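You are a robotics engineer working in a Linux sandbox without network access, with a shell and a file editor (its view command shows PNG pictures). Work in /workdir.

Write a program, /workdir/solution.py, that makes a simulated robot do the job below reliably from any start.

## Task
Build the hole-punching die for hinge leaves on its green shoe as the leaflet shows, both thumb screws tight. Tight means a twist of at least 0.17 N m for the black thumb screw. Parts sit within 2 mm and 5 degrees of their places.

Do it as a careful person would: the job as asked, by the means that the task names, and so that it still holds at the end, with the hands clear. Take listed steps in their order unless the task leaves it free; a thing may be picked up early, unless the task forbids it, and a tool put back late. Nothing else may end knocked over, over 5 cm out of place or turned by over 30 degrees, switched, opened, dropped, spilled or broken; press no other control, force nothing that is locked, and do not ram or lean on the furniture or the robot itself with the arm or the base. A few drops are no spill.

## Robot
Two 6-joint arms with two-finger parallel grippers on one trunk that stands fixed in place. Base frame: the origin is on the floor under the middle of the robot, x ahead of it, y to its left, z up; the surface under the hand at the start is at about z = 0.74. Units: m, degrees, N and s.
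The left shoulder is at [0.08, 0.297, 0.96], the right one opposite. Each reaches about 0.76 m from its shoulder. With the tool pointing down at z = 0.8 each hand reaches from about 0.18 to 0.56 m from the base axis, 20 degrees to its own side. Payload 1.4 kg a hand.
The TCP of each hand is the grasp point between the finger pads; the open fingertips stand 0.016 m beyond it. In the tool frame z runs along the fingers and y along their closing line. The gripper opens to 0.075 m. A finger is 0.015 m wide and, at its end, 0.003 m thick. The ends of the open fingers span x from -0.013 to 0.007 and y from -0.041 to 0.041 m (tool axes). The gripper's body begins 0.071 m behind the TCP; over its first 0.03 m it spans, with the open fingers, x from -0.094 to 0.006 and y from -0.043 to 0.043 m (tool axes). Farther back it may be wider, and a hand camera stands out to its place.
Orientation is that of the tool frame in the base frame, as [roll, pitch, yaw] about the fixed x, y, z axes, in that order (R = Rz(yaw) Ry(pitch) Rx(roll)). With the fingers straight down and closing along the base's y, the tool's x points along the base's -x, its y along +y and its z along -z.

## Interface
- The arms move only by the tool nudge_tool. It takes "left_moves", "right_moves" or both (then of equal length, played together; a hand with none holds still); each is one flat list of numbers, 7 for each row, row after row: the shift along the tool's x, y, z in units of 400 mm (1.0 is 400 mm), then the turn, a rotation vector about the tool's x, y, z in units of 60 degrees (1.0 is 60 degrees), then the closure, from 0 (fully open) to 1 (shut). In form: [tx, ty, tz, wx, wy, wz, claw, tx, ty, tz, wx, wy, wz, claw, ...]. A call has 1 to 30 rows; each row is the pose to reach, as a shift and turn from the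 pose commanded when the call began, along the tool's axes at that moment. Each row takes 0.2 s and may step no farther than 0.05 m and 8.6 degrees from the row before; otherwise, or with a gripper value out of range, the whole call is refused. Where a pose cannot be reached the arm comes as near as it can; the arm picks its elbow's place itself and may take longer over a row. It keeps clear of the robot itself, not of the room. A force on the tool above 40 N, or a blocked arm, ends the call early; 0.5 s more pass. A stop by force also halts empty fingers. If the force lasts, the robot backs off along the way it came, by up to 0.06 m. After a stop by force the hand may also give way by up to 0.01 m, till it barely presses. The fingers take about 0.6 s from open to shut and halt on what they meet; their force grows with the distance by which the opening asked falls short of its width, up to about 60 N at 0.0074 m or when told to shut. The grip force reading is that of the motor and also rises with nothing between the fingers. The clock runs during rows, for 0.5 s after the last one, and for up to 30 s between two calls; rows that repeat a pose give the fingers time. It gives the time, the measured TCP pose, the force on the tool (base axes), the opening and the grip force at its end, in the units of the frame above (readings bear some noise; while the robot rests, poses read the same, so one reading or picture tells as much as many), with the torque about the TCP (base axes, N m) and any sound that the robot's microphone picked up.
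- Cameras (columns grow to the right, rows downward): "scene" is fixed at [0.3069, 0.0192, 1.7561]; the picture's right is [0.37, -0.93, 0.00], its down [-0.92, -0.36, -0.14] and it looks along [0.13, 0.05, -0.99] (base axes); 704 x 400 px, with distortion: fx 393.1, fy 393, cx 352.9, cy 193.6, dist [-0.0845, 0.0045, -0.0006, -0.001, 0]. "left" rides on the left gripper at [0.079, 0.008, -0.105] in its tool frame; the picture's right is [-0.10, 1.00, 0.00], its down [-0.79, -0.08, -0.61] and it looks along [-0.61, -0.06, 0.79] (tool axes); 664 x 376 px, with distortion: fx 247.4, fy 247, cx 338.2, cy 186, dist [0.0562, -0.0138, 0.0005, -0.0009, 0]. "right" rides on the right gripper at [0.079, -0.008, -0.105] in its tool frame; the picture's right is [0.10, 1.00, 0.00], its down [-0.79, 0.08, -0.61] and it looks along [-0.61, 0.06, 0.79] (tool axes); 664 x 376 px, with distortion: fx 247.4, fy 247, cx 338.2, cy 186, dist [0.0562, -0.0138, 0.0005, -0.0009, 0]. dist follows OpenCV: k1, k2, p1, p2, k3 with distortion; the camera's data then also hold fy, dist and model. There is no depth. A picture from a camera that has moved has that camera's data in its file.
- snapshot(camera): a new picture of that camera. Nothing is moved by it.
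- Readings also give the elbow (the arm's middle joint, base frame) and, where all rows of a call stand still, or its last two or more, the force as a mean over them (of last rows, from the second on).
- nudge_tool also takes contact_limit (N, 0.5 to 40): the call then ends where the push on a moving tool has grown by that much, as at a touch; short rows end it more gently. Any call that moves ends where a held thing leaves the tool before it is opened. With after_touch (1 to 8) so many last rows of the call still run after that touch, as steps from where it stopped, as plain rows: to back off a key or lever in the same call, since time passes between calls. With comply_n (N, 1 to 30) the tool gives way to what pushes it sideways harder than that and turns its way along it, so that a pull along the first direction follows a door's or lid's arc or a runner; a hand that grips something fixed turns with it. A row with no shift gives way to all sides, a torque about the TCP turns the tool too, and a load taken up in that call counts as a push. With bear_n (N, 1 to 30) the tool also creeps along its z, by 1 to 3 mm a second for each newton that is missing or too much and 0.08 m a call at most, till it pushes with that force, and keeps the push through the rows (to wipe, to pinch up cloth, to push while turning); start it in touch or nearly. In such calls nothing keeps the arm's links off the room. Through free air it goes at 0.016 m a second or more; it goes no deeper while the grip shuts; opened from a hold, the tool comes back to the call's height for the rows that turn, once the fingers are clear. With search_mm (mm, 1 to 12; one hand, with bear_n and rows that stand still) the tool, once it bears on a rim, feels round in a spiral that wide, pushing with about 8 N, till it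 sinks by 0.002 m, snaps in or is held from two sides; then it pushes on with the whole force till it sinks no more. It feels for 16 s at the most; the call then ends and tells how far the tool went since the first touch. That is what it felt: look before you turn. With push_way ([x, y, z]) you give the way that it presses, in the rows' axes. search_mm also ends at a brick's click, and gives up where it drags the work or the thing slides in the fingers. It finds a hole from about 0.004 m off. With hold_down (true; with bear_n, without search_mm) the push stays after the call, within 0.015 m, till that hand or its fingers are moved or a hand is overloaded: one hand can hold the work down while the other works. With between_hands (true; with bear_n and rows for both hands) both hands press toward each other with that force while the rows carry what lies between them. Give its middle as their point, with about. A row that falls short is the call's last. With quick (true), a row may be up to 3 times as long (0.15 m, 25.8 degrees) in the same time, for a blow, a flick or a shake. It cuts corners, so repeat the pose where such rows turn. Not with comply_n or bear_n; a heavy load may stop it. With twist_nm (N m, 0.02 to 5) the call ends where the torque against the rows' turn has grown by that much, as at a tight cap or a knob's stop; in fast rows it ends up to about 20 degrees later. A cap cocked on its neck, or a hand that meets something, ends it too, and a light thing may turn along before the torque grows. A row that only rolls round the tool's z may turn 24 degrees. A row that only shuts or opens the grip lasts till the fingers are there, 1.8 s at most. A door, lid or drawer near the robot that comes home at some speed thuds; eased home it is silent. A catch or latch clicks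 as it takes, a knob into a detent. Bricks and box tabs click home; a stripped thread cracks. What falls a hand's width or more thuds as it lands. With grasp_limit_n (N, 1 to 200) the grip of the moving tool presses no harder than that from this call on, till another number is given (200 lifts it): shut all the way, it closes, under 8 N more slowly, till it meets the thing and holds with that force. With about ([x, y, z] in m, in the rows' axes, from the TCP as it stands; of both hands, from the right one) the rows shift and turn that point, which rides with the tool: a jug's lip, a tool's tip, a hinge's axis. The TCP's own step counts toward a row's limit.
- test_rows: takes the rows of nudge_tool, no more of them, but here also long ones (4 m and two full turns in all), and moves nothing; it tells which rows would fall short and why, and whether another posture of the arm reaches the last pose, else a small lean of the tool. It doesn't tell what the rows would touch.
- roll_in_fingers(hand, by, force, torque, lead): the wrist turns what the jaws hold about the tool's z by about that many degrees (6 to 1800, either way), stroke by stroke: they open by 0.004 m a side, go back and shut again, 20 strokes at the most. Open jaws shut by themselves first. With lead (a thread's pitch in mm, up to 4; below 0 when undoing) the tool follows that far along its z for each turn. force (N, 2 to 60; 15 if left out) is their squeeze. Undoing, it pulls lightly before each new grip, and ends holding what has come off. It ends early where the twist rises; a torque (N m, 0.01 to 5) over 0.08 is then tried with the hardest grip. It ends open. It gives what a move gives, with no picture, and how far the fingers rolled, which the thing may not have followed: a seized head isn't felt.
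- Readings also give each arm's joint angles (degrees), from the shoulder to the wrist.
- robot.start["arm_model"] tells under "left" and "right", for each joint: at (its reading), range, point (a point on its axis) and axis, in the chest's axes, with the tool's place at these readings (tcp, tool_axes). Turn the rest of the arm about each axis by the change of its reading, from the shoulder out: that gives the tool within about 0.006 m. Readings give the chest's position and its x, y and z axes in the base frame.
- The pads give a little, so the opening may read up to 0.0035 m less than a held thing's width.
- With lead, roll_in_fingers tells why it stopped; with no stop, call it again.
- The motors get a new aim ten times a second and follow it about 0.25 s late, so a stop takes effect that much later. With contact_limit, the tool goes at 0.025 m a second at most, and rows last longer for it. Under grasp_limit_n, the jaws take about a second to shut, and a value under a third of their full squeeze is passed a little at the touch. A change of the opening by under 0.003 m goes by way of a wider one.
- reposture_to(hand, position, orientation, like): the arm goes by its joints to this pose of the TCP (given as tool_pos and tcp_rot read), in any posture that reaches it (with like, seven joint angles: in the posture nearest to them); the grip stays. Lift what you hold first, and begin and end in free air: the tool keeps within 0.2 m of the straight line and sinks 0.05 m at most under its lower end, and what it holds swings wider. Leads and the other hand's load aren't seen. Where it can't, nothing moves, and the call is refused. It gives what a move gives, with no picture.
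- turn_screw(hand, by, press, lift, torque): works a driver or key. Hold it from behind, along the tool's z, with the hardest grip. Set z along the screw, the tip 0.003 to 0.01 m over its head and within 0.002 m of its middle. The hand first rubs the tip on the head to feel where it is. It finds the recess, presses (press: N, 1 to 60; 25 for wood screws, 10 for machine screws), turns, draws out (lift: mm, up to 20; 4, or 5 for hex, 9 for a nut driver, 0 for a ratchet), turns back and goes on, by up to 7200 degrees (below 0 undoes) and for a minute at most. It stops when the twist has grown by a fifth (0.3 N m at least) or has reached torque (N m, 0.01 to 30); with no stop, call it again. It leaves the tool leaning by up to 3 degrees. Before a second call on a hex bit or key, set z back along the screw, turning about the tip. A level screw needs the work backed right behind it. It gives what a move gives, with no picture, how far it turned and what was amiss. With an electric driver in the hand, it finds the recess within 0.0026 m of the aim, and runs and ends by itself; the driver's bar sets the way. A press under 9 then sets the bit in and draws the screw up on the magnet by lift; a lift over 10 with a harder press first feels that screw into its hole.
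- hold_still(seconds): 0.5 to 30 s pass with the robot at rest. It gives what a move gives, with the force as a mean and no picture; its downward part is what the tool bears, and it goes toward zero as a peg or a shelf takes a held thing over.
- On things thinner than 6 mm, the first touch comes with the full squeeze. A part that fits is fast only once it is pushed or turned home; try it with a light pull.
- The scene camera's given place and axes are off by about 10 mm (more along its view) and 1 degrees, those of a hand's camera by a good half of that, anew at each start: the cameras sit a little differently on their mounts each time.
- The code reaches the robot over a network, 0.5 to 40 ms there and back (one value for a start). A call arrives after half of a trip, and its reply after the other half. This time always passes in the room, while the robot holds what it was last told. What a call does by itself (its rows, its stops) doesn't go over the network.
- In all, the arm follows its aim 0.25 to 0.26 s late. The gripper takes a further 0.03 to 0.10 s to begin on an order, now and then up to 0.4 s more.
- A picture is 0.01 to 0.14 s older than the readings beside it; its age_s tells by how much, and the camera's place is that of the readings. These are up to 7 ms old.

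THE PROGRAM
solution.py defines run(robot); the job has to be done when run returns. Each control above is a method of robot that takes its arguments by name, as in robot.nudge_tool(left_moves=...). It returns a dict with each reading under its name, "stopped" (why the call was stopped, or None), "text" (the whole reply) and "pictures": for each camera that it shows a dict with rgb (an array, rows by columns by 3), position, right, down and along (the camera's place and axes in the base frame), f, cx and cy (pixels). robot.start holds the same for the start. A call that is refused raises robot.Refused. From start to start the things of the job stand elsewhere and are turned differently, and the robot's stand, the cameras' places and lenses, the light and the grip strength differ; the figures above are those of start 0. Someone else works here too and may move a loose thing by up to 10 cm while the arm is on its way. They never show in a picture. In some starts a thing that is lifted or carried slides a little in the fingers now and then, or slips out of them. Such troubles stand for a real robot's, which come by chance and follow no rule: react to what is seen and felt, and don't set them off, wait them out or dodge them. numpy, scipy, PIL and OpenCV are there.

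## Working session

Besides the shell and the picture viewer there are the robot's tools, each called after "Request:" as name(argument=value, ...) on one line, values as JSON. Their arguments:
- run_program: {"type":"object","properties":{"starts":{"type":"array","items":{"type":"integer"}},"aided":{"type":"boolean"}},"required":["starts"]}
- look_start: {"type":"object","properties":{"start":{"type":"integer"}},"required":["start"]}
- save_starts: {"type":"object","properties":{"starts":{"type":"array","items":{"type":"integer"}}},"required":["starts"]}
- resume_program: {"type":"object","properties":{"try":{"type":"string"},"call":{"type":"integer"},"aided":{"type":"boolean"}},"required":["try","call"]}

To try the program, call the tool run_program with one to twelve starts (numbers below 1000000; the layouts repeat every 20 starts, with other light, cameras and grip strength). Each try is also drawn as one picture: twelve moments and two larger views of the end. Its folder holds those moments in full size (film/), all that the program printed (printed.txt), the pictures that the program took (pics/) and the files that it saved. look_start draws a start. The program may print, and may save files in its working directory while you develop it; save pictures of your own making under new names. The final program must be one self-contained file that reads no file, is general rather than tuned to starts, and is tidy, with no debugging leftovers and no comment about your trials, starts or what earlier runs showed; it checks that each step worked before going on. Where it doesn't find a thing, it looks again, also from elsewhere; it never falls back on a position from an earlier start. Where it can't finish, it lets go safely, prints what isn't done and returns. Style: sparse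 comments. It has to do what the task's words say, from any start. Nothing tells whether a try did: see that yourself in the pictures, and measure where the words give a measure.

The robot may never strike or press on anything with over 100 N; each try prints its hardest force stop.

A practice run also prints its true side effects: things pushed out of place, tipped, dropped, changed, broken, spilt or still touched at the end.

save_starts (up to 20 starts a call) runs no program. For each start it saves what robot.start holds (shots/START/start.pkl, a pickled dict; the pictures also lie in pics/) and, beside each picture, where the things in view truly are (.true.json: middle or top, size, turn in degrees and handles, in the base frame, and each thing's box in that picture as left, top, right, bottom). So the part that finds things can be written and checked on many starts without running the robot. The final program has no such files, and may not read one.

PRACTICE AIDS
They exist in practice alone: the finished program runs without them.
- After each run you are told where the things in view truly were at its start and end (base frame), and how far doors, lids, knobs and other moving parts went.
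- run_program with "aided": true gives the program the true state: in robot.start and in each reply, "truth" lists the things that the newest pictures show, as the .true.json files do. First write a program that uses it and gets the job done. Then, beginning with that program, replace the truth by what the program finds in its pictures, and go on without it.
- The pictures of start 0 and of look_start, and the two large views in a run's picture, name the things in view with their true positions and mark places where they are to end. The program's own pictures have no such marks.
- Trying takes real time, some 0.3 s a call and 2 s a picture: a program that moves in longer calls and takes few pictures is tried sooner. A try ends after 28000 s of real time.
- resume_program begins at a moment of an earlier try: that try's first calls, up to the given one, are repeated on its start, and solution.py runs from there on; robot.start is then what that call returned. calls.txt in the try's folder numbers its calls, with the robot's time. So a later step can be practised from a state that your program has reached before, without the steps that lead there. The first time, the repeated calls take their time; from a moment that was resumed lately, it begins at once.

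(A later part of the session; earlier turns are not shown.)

```bash
cd /workdir; awk '/TAKE punch plate/{f=1} f{print} /checkpoint punch plate/{exit}' runs/032_start100/out.txt | cut -c1-170 | head -90
```

```text
 548 TAKE punch plate [ 0.478 -0.247  0.757] lean 1.0 arm 1 cost 5.50 1.79 tilt 30.22
 558    look [0.57] punch plate [ 0.478 -0.247  0.757] lean 1.0
 562    lower [ 2.3 -1.1  3.8]
 565    lower [ 0.1  0.4 -0.6]
 565    look [0.49] punch plate [ 0.478 -0.247  0.757] lean 1.0
 566    grip 41.90
 568    look [0.58] foot [ 3.7  0.2 15.7] axis [29.9  0.6] sd [0.2 0.1 0.2]
 568  PUT cost 1.21 True foot [ 3.7  0.2 15.7] axis [29.9  0.6] sd [0.2 0.1 0.2]
 578    look [0.65 0.66] foot [ 4.1  0.2 15.2] axis [30.1  0.7] sd [0.1 0.1 0.2]
 581    landed [-2.2 -1.3 -0.1] 1.63 aim [ 0.0  0.0  0.0] trim [-0.4 -0.7  0.2]
 584    landed [-1.6  0.3  0.3] 1.72 aim [ 0.0  0.0  0.0] trim [ 0.5 -0.2  0.2]
 587    landed [-1.7 -1.1  0.1] 1.55 aim [ 0.0  0.0  0.0] trim [ 1.1 -0.3  0.0]
 590    landed [-1.3 -1.6 -0.1] 1.76 aim [ 0.0  0.0  0.0] trim [ 1.8  0.1  0.0]
 593    landed [-0.5 -1.6 -0.1] 1.62 aim [ 0.0  0.0  0.0] trim [ 2.3  0.7  0.0]
 594    pressed [-0.6 -1.3 -0.3] 1.67 [-3.9 -2.6  1.9]
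 598    swayed [-3.2 -4.5 -0.4] 0.63 [-2.8 -1.5 -0.1]
 599    look [0.66 0.64] foot [ 4.   0.3 15.5] axis [29.9  0.6] sd [0.1 0.1 0.2]
 599    seen [-2.0 -6.1 -0.6] 0.54 cocked 0.19
 602    landed [-0.3 -0.6 -0.2] 1.51 aim [-0.0 -0.1 -0.1] trim [ 2.5  1.4  0.1]
 604    pressed [-0.1 -0.3 -0.3] 1.70 [-2.1 -1.6  2.7]
 608    swayed [-0.9  0.0 -0.3] 0.45 [ 4.3  2.1  3.0]
 609    look [0.66 0.64] foot [ 3.9  0.3 15.6] axis [29.8  0.7] sd [0.1 0.1 0.2]
 609    seen [-2.1  0.0 -0.2] 0.81 cocked 0.16
 612    landed [-1.4 -0.5 -0.2] 1.77 aim [-0.0 -0.1 -0.1] trim [ 2.6  1.6  0.1]
 613    pressed [-1.1  0.5 -0.2] 1.68 [-0.9 -1.2  1.9]
 617    swayed [-1.7 -0.9 -0.2] 0.75 [ 2.9  1.3  3.0]
 618    look [0.66 0.64] foot [ 3.9  0.3 15.7] axis [29.5  0.6] sd [0.1 0.1 0.2]
 618    seen [-1.2 -1.7 -0.3] 0.95 cocked 0.06
 621    landed [ 0.2  0.5  0.1] 2.05 aim [ 0.0  0.1 -0.1] trim [ 3.1  1.7  0.2]
 623    pressed [ 0.1  0.6 -0.1] 2.17 [-3.3 -2.8  2.2]
 626    swayed [ 0.4 -1.4 -0.2] 0.92 [ 4.5  1.7  3.5]
 628    look [0.65 0.64] foot [ 3.9  0.3 15.7] axis [29.5  0.6] sd [0.1 0.1 0.2]
 628    seen [ 0.9 -2.3 -0.5] 1.07 cocked 0.03
 631    landed [-0.3 -0.0  0.3] 2.13 aim [ 0.0  0.1 -0.1] trim [ 3.0  1.6  0.1]
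 632    pressed [ 0.6  0.8 -0.1] 2.00 [-2.1 -2.0  1.7]
 636    swayed [-0.5  0.5 -0.0] 0.89 [ 0.700  0.140  0.720]
 637    look [0.65 0.61] foot [ 3.9  0.4 15.7] axis [29.4  0.6] sd [0.1 0.1 0.2]
 637    seen [-0.1  0.1 -0.1] 1.16 cocked 0.07
 640    landed [ 0.9  1.0 -0.0] 2.36 aim [-0.1 -0.1  0.1] trim [ 3.2  1.6  0.0]
 642    pressed [ 1.0  1.5 -0.3] 2.23 [ 1.8  0.7  4.3]
 645    swayed [ 0.6  0.3 -0.4] 1.17 [ 4.3  2.5  4.1]
 646    look [0.66 0.63] foot [ 3.9  0.4 15.7] axis [29.4  0.5] sd [0.1 0.1 0.2]
 646    seen [ 0.5  0.1 -0.4] 1.49 cocked 0.06
 650    landed [ 0.6 -0.6 -0.3] 2.24 aim [-0.4  0.2  0.1] trim [ 2.7  1.2  0.1]
 651    pressed [ 0.7 -0.0 -0.4] 2.14 [-3.4 -2.7  2.3]
 655    swayed [-0.3 -1.1 -0.4] 1.26 [-1.2 -0.8  0.4]
 656    look [0.67 0.65] foot [ 3.8  0.3 15.7] axis [29.   0.5] sd [0.1 0.1 0.2]
 656    seen [ 0.1 -2.1 -0.7] 1.32 cocked 0.06
 659    landed [-0.5  1.0  0.5] 2.22 aim [-0.4  0.2  0.1] trim [ 2.3  1.5  0.2]
 660    pressed [-0.9  1.1  0.3] 8.64 [ 0.6 -0.3  0.1]
 660    look [0.66 0.65] foot [ 3.4  0.4 16.1] axis [23.3  0.9] sd [0.1 0.1 0.2]
 660    ends 8.75 7.04
 664    swayed [-2.4  1.5  0.2] 8.94 [-4.4 -2.5 -1.6]
 664    look [0.65 0.62] foot [ 3.3  0.4 16.2] axis [23.2  1.1] sd [0.1 0.1 0.2]
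 664    ends 9.15 7.19
 668    swayed [-1.9  0.6  1.0] 10.80 [ 2.6  0.6  1.4]
 668    look [0.65 0.59] foot [ 3.2  0.4 16.3] axis [21.9  1.1] sd [0.1 0.1 0.2]
 668    ends 10.89 8.76
 670    look [0.66 0.60] foot [ 3.1  0.4 16.4] axis [21.8  1.2] sd [0.1 0.1 0.2]
 670    seen [-0.995  0.476  0.846] 11.02 cocked 8.81
 675    landed [-0.3 -1.7 -0.1] 1.89 aim [-0.3 -0.1  0.1] trim [ 2.3  1.2  0.1]
 676    pressed [-0.2 -1.0 -0.1] 2.02 [-3.7 -3.3  3.1]
 680    swayed [-2.3 -2.0 -0.0] 1.06 [-4.5 -2.4 -0.9]
 681    look [0.65 0.67] foot [ 3.1  0.4 16.5] axis [21.7  1.4] sd [0.1 0.1 0.2]
 681    seen [-1.9 -2.7 -0.3] 0.81 cocked 0.38
 684    landed [ 0.2  2.0  0.1] 1.86 aim [-0.3 -0.1  0.1] trim [ 2.3  1.8  0.1]
 687    landed [ 0.1  2.1  0.3] 1.98 aim [-0.3 -0.1  0.1] trim [ 2.1  0.9  0.1]
 690    landed [-1.6 -0.6  0.0] 1.82 aim [-0.3 -0.1  0.1] trim [ 2.0  0.0  0.0]
 692    pressed [-0.8 -0.0  0.0] 2.07 [-1.4 -1.9  3.6]
 696    swayed [-1.9 -0.3  0.1] 1.27 [-2.1 -1.2 -0.4]
 697    look [0.66 0.69] foot [ 3.1  0.4 16.6] axis [21.9  1.4] sd [0.1 0.1 0.2]
 697    seen [-2.5 -0.2  0.1] 1.45 cocked 0.09
 698 TROUBLE  the punch plate does not go in
 698  PUT cost 17.24 [ 0.428 -0.246  0.759] foot [ 3.1  0.4 16.6] axis [21.9  1.4] sd [0.1 0.1 0.2]
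 720    look [0.61 0.54] foot [ 3.2  0.3 15.9] axis [21.5  0.9] sd [0.1 0.1 0.2]
 728    look [0.65 0.64] punch plate [ 0.426 -0.247  0.758] lean 0.9
 755 GUIDE pillar [0.498 0.096 0.745] lean 0.6 0.59 drawn 0.12 [ 0.498  0.094  0.760]
 791 GUIDE pillar [ 0.498 -0.048  0.745] lean 0.8 0.59 drawn 0.39 [ 0.498 -0.049  0.760]
 791 TAKE punch plate [ 0.426 -0.247  0.758] lean 0.8 arm 1 cost 6.25 1.66 tilt 29.84
 795    look [0.64] punch plate [ 0.426 -0.247  0.758] lean 0.8
 799    lower [ 1.6 -0.5  1.6]
 802    lower [ 0.7 -0.7  0.7]
 802    look [0.62] punch plate [ 0.426 -0.246  0.758] lean 0.7
 804    grip 41.70
 806    look [0.66] foot [ 4.7  0.1 17.3] axis [29.8  0.3] sd [0.1 0.1 0.2]
 806  PUT cost 1.27 True foot [ 4.7  0.1 17.3] axis [29.8  0.3] sd [0.1 0.1 0.2]
 816    look [0.65 0.66] foot [ 5.   0.1 16.8] axis [30.   0.2] sd [0.1 0.1 0.2]
 819    landed [-0.2 -2.3 -0.5] 1.75 aim [ 0.0  0.0  0.0] trim [ 2.5  0.2  0.0]
 822    landed [ 0.8 -2.1  0.0] 1.91 aim [ 0.0  0.0  0.0] trim [ 2.6  1.1  0.2]
 825    landed [-0.2  0.4 -0.0] 1.94 aim [ 0.0  0.0  0.0] trim [ 2.3  2.0  0.2]
```

```bash
cd /workdir; awk '/checkpoint top plate/{f=1} f{print} /checkpoint screw at -46/{exit}' runs/032_start117/out.txt | grep -v look | cut -c1-150 | head -120
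```

```text
[checkpoint top plate at 0 mm: call 554 t=834.0 cpu=42]
 834 TAKE screw [0.368 0.179 0.741] lean 0.3 arm 0 cost 2.13 0.05 tilt 7.50
 848    lower [ 0.2 -0.1 -0.4]
 849    grip 23.90
 852 TROUBLE  stopped in row 8 (left hand): the held thing left the tool; the commanded pose is now the measured one
 852 TROUBLE  the screw is not where it should be
 852 SEEK [screw] [ 0.370  0.180  0.750] 4
 883   tried screw [ 0.354  0.189  0.750] 72.31 0.67 True
 883  found screw [0.37  0.182 0.744] lean 71.6 0.68
 883 TAKE screw [0.307 0.41  0.741] lean 0.7 arm 0 cost 2.94 0.90 tilt 15.67
 893    lower [ 1.2  2.0  1.1]
 896    lower [ 0.2  0.8 -0.5]
 897    grip 23.70
 899  PUT cost 0.19 True foot [11.1 -0.4 37.3] axis [14.9 -0.6] sd [0.4 0.1 0.5]
 922    landed [ 0.9  1.5  0.0] 0.89 aim [ 0.0  0.0  0.0] trim [-1.0  0.5  0.0]
 924    pressed [ 1.0  1.3  0.0] 1.07 [ 0.2  0.5  7.7]
 925    seen [ 1.2  1.9  0.0] -0.14 cocked 0.00
 928    landed [ 0.3  0.8  0.0] 0.41 aim [ 0.0  0.1 -0.0] trim [-1.4 -0.1  0.0]
 930    pressed [ 0.4  0.5  0.0] 0.44 [-0.2  0.9  7.0]
 931    seen [ 0.7  1.6  0.0] -0.40 cocked 0.00
 934    landed [ 0.8  0.2  0.0] 0.76 aim [ 0.0 -0.0 -0.0] trim [-1.5 -0.4  0.0]
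 935    pressed [-0.3  0.4  0.0] 14.42 [ 1.0 -0.1  1.6]
 938    pushed [-0.154  0.408  0.838] [ 2.0 -1.2  6.8]
 939    seen [ 1.6 -0.3  0.0] 15.22 cocked 0.00
 942    left at [-0.6 -0.4  0.2] 1.30
[checkpoint screw at 46 mm: call 615 t=941.9 cpu=46]
 942 TAKE screw [0.37  0.182 0.744] lean 73.6 arm 0 cost 6.24 1.07 tilt 36.12
 951    lower [-0.7  2.4  0.4]
 954    lower [-0.4  0.7  0.5]
 956    grip 23.80
 958  PUT cost 3.30 True foot [-23.6   0.1  34.8] axis [-37.1  -0. ] sd [1.5 0.3 1.4]
 971    landed [ 0.6  0.7  0.0] 1.34 aim [ 0.0  0.0  0.0] trim [-1.8 -0.4  0.0]
 972    pressed [ 0.6  0.7  0.0] 1.50 [-0.3  1.2  6.2]
 974    seen [ 1.8  2.9  0.0] -0.05 cocked 0.00
 977    landed [ 0.1 -0.2  0.0] 1.92 aim [-0.0 -0.0  0.0] trim [-2.0 -0.7  0.0]
 978    pressed [-0.1  0.7  0.0] 8.64 [ 3.6 -0.9  8.0]
 981    pushed [ 1.1  0.9  7.1] [ 4.2 -1.2 16.7]
 982    seen [ 0.7  0.9  0.0] 7.08 cocked 0.00
 985    landed [ 0.4  0.3  0.0] 0.98 aim [-0.2 -0.3 -0.0] trim [-2.0 -0.6  0.0]
 987    pressed [ 0.7  0.4  0.0] 1.02 [ 0.4  0.8  6.8]
 988    seen [ 2.2  3.0  0.0] -0.17 cocked 0.00
 991    landed [ 0.1 -0.1  0.0] 3.52 aim [-0.2 -0.3 -0.0] trim [-2.3 -0.9  0.0]
 992    pressed [-0.2  0.6  0.0] 7.99 [ 4.0 -1.0  8.1]
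 996    pushed [ 1.2  0.3  9.2] [ 2.5 -1.4 15.9]
 997    seen [ 1.2  1.3  0.0] 5.08 cocked 0.00
1000    landed [-0.5 -0.0  0.0] 4.00 aim [-0.2 -0.3 -0.0] trim [-2.4 -0.9  0.0]
1001    pressed [-1.1 -0.0  0.0] 7.24 [ 1.5 -0.5  7.4]
1004    pushed [-0.8 -0.8  7.5] [ 3.1 -0.4 16.5]
1006    seen [ 0.0  1.6  0.0] 7.09 cocked 0.00
1009    landed [-0.2  0.2  0.0] 3.43 aim [-0.2 -0.3 -0.0] trim [-2.3 -1.0  0.0]
1010    pressed [-0.0  0.4  0.0] 8.05 [ 2.2  0.0  8.2]
1013    pushed [ 0.4 -0.7  7.3] [ 2.0 -0.5 16.1]
1014    seen [ 1.1  1.6  0.0] 7.02 cocked 0.00
1018    landed [-0.4  0.0  0.0] 5.40 aim [-0.2 -0.3 -0.0] trim [-2.2 -1.2  0.0]
1019    pressed [-0.9  0.5  0.0] 8.06 [-1.4  0.0  6.2]
1022    pushed [-0.4 -0.6  7.3] [ 2.9 -0.6 15.9]
1023    seen [ 0.2  1.2  0.0] 7.29 cocked 0.00
1026    landed [-0.0 -1.1  0.0] 3.68 aim [-0.2 -0.3  0.0] trim [-2.1 -1.3  0.0]
1028    pressed [-0.5  0.6  0.0] 9.05 [ 0.4 -0.1  6.6]
1031    pushed [-0.4 -0.5  6.2] [ 0.8 -0.2 15.7]
1032    seen [ 1.0  1.1  0.0] 6.41 cocked 0.00
1035    landed [ 0.3 -0.0  0.0] 2.64 aim [-0.2 -0.3  0.0] trim [-2.2 -1.0  0.0]
1037    pressed [-0.6  0.5  0.0] 8.73 [ 0.2 -0.7  6.0]
1040    pushed [-0.2 -0.7  6.1] [ 3.5 -0.4 16.2]
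1041    seen [ 0.1  1.2  0.0] 8.52 cocked 0.00
1044    landed [-0.8 -0.3  0.0] 5.37 aim [-0.2 -0.4 -0.0] trim [-2.4 -1.2  0.0]
1045    pressed [-1.8  0.1  0.0] 9.73 [-1.7  0.6  6.1]
1048    pushed [-0.6  0.4  5.2] [ 1.0 -0.6 14.4]
1049    seen [-0.4  1.6  0.0] 9.33 cocked 0.00
1052    landed [-0.1 -0.6  0.0] 0.77 aim [-0.2 -0.4 -0.0] trim [-2.2 -1.2  0.0]
1054    pressed [-0.1 -0.4  0.0] 1.16 [-2.2  1.3  5.9]
1055    seen [ 3.3  1.6  0.0] -1.29 cocked 0.00
1058    landed [ 0.1 -0.1  0.0] 3.02 aim [-0.2 -0.4 -0.0] trim [-2.2 -1.2  0.0]
1060    pressed [-0.3  0.3  0.0] 7.66 [-1.2 -0.0  6.4]
1063    pushed [-1.1 -0.6  6.8] [  3.1   0.2  16.6]
1064    seen [ 0.6  1.7  0.0] 7.71 cocked 0.00
1067    landed [-2.0 -0.5  0.0] 7.09 aim [-0.2 -0.4 -0.0] trim [-2.3 -1.3  0.0]
1069    pressed [-1.5  0.3  0.0] 9.04 [-4.2  0.4  6.1]
1071    pushed [-1.2  1.0  6.4] [-4.3  0.4 14.5]
1072    seen [ 0.8  0.6  0.0] 5.85 cocked 0.00
1076    landed [-0.2 -1.8  0.0] 2.73 aim [-0.2 -0.4 -0.0] trim [-1.6 -1.3  0.0]
1077    pressed [-0.9 -0.6  0.0] 8.22 [ 1.3 -0.3  7.3]
1080    pushed [-1.3 -0.7  6.0] [ 2.8 -0.2 16.0]
1081    seen [-0.1  1.6  0.0] 8.28 cocked 0.00
1084    landed [ 0.8 -0.2  0.0] 1.41 aim [-0.2 -0.4 -0.0] trim [-1.6 -0.8  0.0]
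1086    pressed [ 1.0 -0.0  0.0] 1.49 [ 1.1  0.8  6.4]
1087    seen [ 1.1  0.3  0.0] 1.38 cocked 0.00
1090    landed [ 0.1 -1.0  0.0] 2.32 aim [-0.5 -0.5  0.0] trim [-2.0 -0.9  0.0]
1092    pressed [ 0.1 -1.0  0.0] 2.69 [-3.3  2.1  5.3]
1093    seen [ 0.0 -0.2  0.0] 2.44 cocked 0.00
1094 TROUBLE  the screw does not go in
1094  PUT cost 11.37 True foot [-21.8   1.2  38.1] axis [-37.3   1.9] sd [0.6 0.2 0.5]
1103    landed [ 0.7  0.3  0.0] 0.99 aim [ 0.0  0.0  0.0] trim [-2.2 -0.7  0.0]
1105    pressed [ 0.9  0.1  0.0] 1.24 [-0.1  1.2  6.8]
1106    seen [ 1.3  0.2  0.0] 0.30 cocked 0.00
1109    landed [-0.2  0.9  0.0] 2.38 aim [-0.2  0.1 -0.0] trim [-2.5 -0.8  0.0]
1110    pressed [-1.5  0.8  0.0] 8.81 [ 0.7 -0.0  6.6]
1113    pushed [-0.9  0.5  7.4] [ 1.9 -1.0 16.2]
1114    seen [-0.6  1.4  0.0] 7.65 cocked 0.00
1118    landed [-0.4  0.4  0.0] 1.67 aim [-0.2 -0.1 -0.0] trim [-2.5 -1.1  0.0]
1119    pressed [-1.9  0.1  0.0] 7.64 [-0.6 -0.1  6.5]
1122    pushed [-1.8  1.2  6.6] [-1.6  0.3 13.7]
1123    seen [-1.3  2.0  0.0] 8.62 cocked 0.00
1126    landed [-0.0 -0.9  0.0] 2.29 aim [-0.2 -0.1 -0.0] trim [-2.5 -1.3  0.0]
1128    pressed [ 0.1 -1.1  0.0] 2.40 [ 1.8  0.9  7.3]
1129    seen [ 1.0  0.7  0.0] 2.27 cocked 0.00
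1132    landed [ 0.1  0.1  0.0] 2.87 aim [-0.2 -0.2 -0.0] trim [-2.6 -1.0  0.0]
1134    pressed [-1.8  0.5  0.0] 9.78 [ 1.7 -0.2  5.8]
1137    pushed [-1.4  0.4  5.3] [ 2.8 -0.1 16.7]
1138    seen [-1.2  1.5  0.0] 10.10 cocked 0.00
1141    landed [-1.3 -0.3  0.0] 5.59 aim [-0.2 -0.2 -0.0] trim [-2.7 -1.2  0.0]
1142    pressed [-2.0  0.2  0.0] 10.40 [-1.7 -0.3  5.1]
1145    pushed [-1.6  0.6  4.5] [ 1.9 -0.1 16.3]
1146    seen [-1.1  1.5  0.0] 11.08 cocked 0.00
1149    left at [-1.1 -0.4 -3.3] 1.59
[checkpoint screw at -46 mm: call 781 t=1149.3 cpu=50]
```

```bash
cd /workdir; awk '/checkpoint top plate/{f=1} f{print}' runs/032_start104/out.txt | cut -c1-150 | head -120
```

```text
[checkpoint top plate at 0 mm: call 635 t=1001.8 cpu=40]
1002 TAKE screw [0.469 0.032 0.741] lean 0.6 arm 1 cost 3.40 0.89 tilt 30.57
1018    look [0.71] screw [0.469 0.032 0.741] lean 0.6
1022    lower [ 1.8  0.8  3.5]
1025    lower [ 0.334  0.199  0.852]
1025    look [0.73] screw [0.469 0.033 0.741] lean 0.6
1026    grip 23.70
1028    look [0.74] foot [ 7.9  0.2 39.2] axis [29.1  0.1] sd [0.4 0.1 0.5]
1028  PUT cost 0.69 True foot [ 7.9  0.2 39.2] axis [29.1  0.1] sd [0.4 0.1 0.5]
1032 TROUBLE  stopped in row 12 (right hand): the held thing left the tool; the commanded pose is now the measured one
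1032 TROUBLE  the screw is not where it should be
1059 DROPPED IN? screw [ 0.561 -0.051  0.814] lean 0.8 0.21
1059 SEEK [screw] [ 0.563 -0.055  0.750] 4
1098   tried screw [ 0.459  0.088  0.759] 179.58 0.54 True
1098  found screw [0.459 0.087 0.779] lean 179.6 0.59
1098 TAKE screw [0.43  0.29  0.741] lean 0.7 arm 0 cost 5.29 1.23 tilt 38.12
1104    look [0.66] screw [0.43  0.291 0.741] lean 0.7
1107    lower [-0.8 -0.6  0.0]
1107    look [0.64] screw [0.43  0.29  0.741] lean 0.8
1109    grip 23.40
1112 TROUBLE  stopped in row 8 (left hand): the held thing left the tool; the commanded pose is now the measured one
1112 TROUBLE  the screw is not where it should be
1112 SEEK [screw] [ 0.428  0.290  0.750] 4
1139   tried screw [ 0.425  0.290  0.761] 0.40 0.74 True
1139  found screw [0.425 0.289 0.741] lean 0.5 0.74
1139 TAKE screw [0.425 0.289 0.74 ] lean 0.0 arm 0 cost 6.14 1.16 tilt 37.49
1144    look [0.68] screw [0.427 0.29  0.741] lean 0.2
1148    lower [-0.9  1.4 -1.8]
1148    look [0.74] screw [0.427 0.29  0.741] lean 0.4
1149    grip 24.10
1151    look [0.65] foot [11.9 -0.5 37.4] axis [35.7 -0.7] sd [0.4 0.2 0.6]
1151  PUT cost 1.75 True foot [11.9 -0.5 37.4] axis [35.7 -0.7] sd [0.4 0.2 0.6]
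1162    look [0.63 0.44] foot [13.1 -0.5 36.3] axis [36.6 -0.8] sd [0.3 0.1 0.4]
1166    landed [-1.8  0.9 -0.0] 0.39 aim [ 0.0  0.0  0.0] trim [-1.7 -1.2  0.0]
1169    landed [-1.5  0.9 -0.0] 0.38 aim [ 0.0  0.0  0.0] trim [-0.9 -1.6  0.0]
1170    pressed [-1.5  0.8 -0.0] 0.22 [-1.1  1.3  5.8]
1171    look [0.64 0.79] foot [13.4 -0.5 36.2] axis [36.9 -0.8] sd [0.3 0.1 0.3]
1171    seen [ 0.6  2.1 -0.0] 0.00 cocked 0.00
1174    landed [-0.8 -0.2 -0.0] 3.31 aim [-0.0 -0.1 -0.0] trim [-0.4 -1.9  0.0]
1176    pressed [-1.1  0.4 -0.0] 14.43 [-0.6  0.3  3.2]
1178    pushed [-0.4  1.0  1.0] [ 2.9 -2.1  8.3]
1180    look [0.67 -1.00] foot [12.8 -0.5 36.6] axis [36.4 -0.8] sd [0.5 0.2 0.5]
1180    seen [ 1.0 -0.5 -0.0] 15.00 cocked 0.00
1183    look [0.77 0.64] screw [ 0.56  -0.051  0.818] lean 0.6
1183    left at [-0.9 -0.4  0.1] 0.59
[checkpoint screw at 46 mm: call 728 t=1182.7 cpu=47]
1210    review screw [0.459 0.087 0.778] lean 176.3 0.42
1210 TROUBLE  it cannot be reached
1240    review screw [0.458 0.086 0.779] lean 179.9 0.68
1240 TROUBLE  it cannot be reached
1240 TAKE screw [0.458 0.086 0.779] lean 180.0 arm 0 cost 252.43 1.84 tilt 45.00
1248    look [0.64] screw [0.458 0.086 0.779] lean 180.0
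1252    lower [ 0.4  0.4 -0.6]
1252    look [0.56] screw [0.458 0.086 0.779] lean 179.9
1253    grip 23.60
1255    look [0.55] foot [-17.6  -0.1  -9.3] axis [-136.2 -180. ] sd [0.3 0.2 0.4]
1255  PUT cost 1000.00 True foot [-17.6  -0.1  -9.3] axis [-136.2 -180. ] sd [0.3 0.2 0.4]
1258    look [0.55] foot [-18.   -0.1  -8.8] axis [-136.   179.9] sd [0.3 0.2 0.4]
1258 TROUBLE  there is no place for the screw as it is held
1258  PUT cost 1008.00 True foot [-18.   -0.1  -8.8] axis [-136.   179.9] sd [0.3 0.2 0.4]
1273 SEEK [screw] [ 0.266  0.299  0.750] 4
1292 SEEK [screw] [ 0.270  0.210  0.740] 2
1311 SEEK [screw] [ 0.270  0.420  0.740] 2
1329 SEEK [screw] [ 0.470  0.210  0.740] 2
1339 SEEK [screw] [ 0.470  0.420  0.740] 2
1350 SEEK [screw] [ 0.270  0.000  0.740] 2
1372 SEEK [screw] [ 0.470  0.000  0.740] 2
1398 SEEK [screw] [ 0.660  0.210  0.740] 2
1407 SEEK [screw] [ 0.660  0.420  0.740] 2
1416 SEEK [screw] [ 0.660  0.000  0.740] 2
1434 SEEK [screw] [ 0.270 -0.210  0.740] 2
1455 SEEK [screw] [ 0.470 -0.210  0.740] 2
1471 SEEK [screw] [ 0.660 -0.210  0.740] 2
1482 SEEK [screw] [ 0.270 -0.420  0.740] 2
1494 SEEK [screw] [ 0.470 -0.420  0.740] 2
1505 SEEK [screw] [ 0.660 -0.420  0.740] 2
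1516 SEEK [screw] [ 0.279  0.257  0.749] 3
1537 TROUBLE  it is not to be seen
1537 SEEK [screw] [ 0.611  0.465  0.740] 2
1550 SEEK [screw] [ 0.611  0.255  0.740] 2
1560 SEEK [screw] [ 0.611  0.045  0.740] 2
1575 SEEK [screw] [ 0.611 -0.165  0.740] 2
1585 SEEK [screw] [ 0.611 -0.375  0.740] 2
1596 SEEK [screw] [ 0.221  0.465  0.740] 2
1612 SEEK [screw] [ 0.221  0.255  0.740] 2
1631 SEEK [screw] [ 0.221  0.045  0.740] 2
1653 SEEK [screw] [ 0.221 -0.165  0.740] 2
1669 SEEK [screw] [ 0.221 -0.375  0.740] 2
1680 SEEK [screw] [ 0.421  0.465  0.740] 2
1694 SEEK [screw] [ 0.421  0.255  0.740] 2
1705 SEEK [screw] [ 0.421  0.045  0.740] 2
1725 SEEK [screw] [ 0.421 -0.165  0.740] 2
1742 SEEK [screw] [ 0.421 -0.375  0.740] 2
1752 SEEK [screw] [ 0.296 -0.057  0.759] 3
1792 SEEK [screw] [ 0.229  0.122  0.749] 3
1818 TROUBLE  it is not to be seen
1818 SEEK [screw] [ 0.638  0.412  0.740] 2
1828 SEEK [screw] [ 0.638  0.202  0.740] 2
1838 SEEK [screw] [ 0.638 -0.008  0.740] 2
1860 SEEK [screw] [ 0.638 -0.218  0.740] 2
1870 SEEK [screw] [ 0.638 -0.428  0.740] 2
1882 SEEK [screw] [ 0.248  0.412  0.740] 2
1899 SEEK [screw] [ 0.248  0.202  0.740] 2
1917 SEEK [screw] [ 0.248 -0.008  0.740] 2
1937 SEEK [screw] [ 0.248 -0.218  0.740] 2
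1961 SEEK [screw] [ 0.248 -0.428  0.740] 2
1982 SEEK [screw] [ 0.448  0.412  0.740] 2
1993 SEEK [screw] [ 0.448  0.202  0.740] 2
2005 SEEK [screw] [ 0.448 -0.008  0.740] 2
2029 SEEK [screw] [ 0.448 -0.218  0.740] 2
2045 SEEK [screw] [ 0.448 -0.428  0.740] 2
2057 SEEK [screw] [ 0.200 -0.448  0.749] 3
2078 TROUBLE  it is not to be seen
Stopped: it is not to be seen. Not done: the screw at -46 mm, tightening the screw at 46 mm, centring the plates.
TRUTH pi(0,0,0) do(0,0,0,t2) sp(0,0,0) pi(-1,0,0,t2) do(0,0,0) sp(-1,0,0) diP(-1,0,0) bu(0,0,0) bu(0,0,0) bu(-1,0,0) puP(-1,0,0) toP(-1,0,-1) sc(-2,0,
END t=2086 cpu=111 real=2706 mem=289
```

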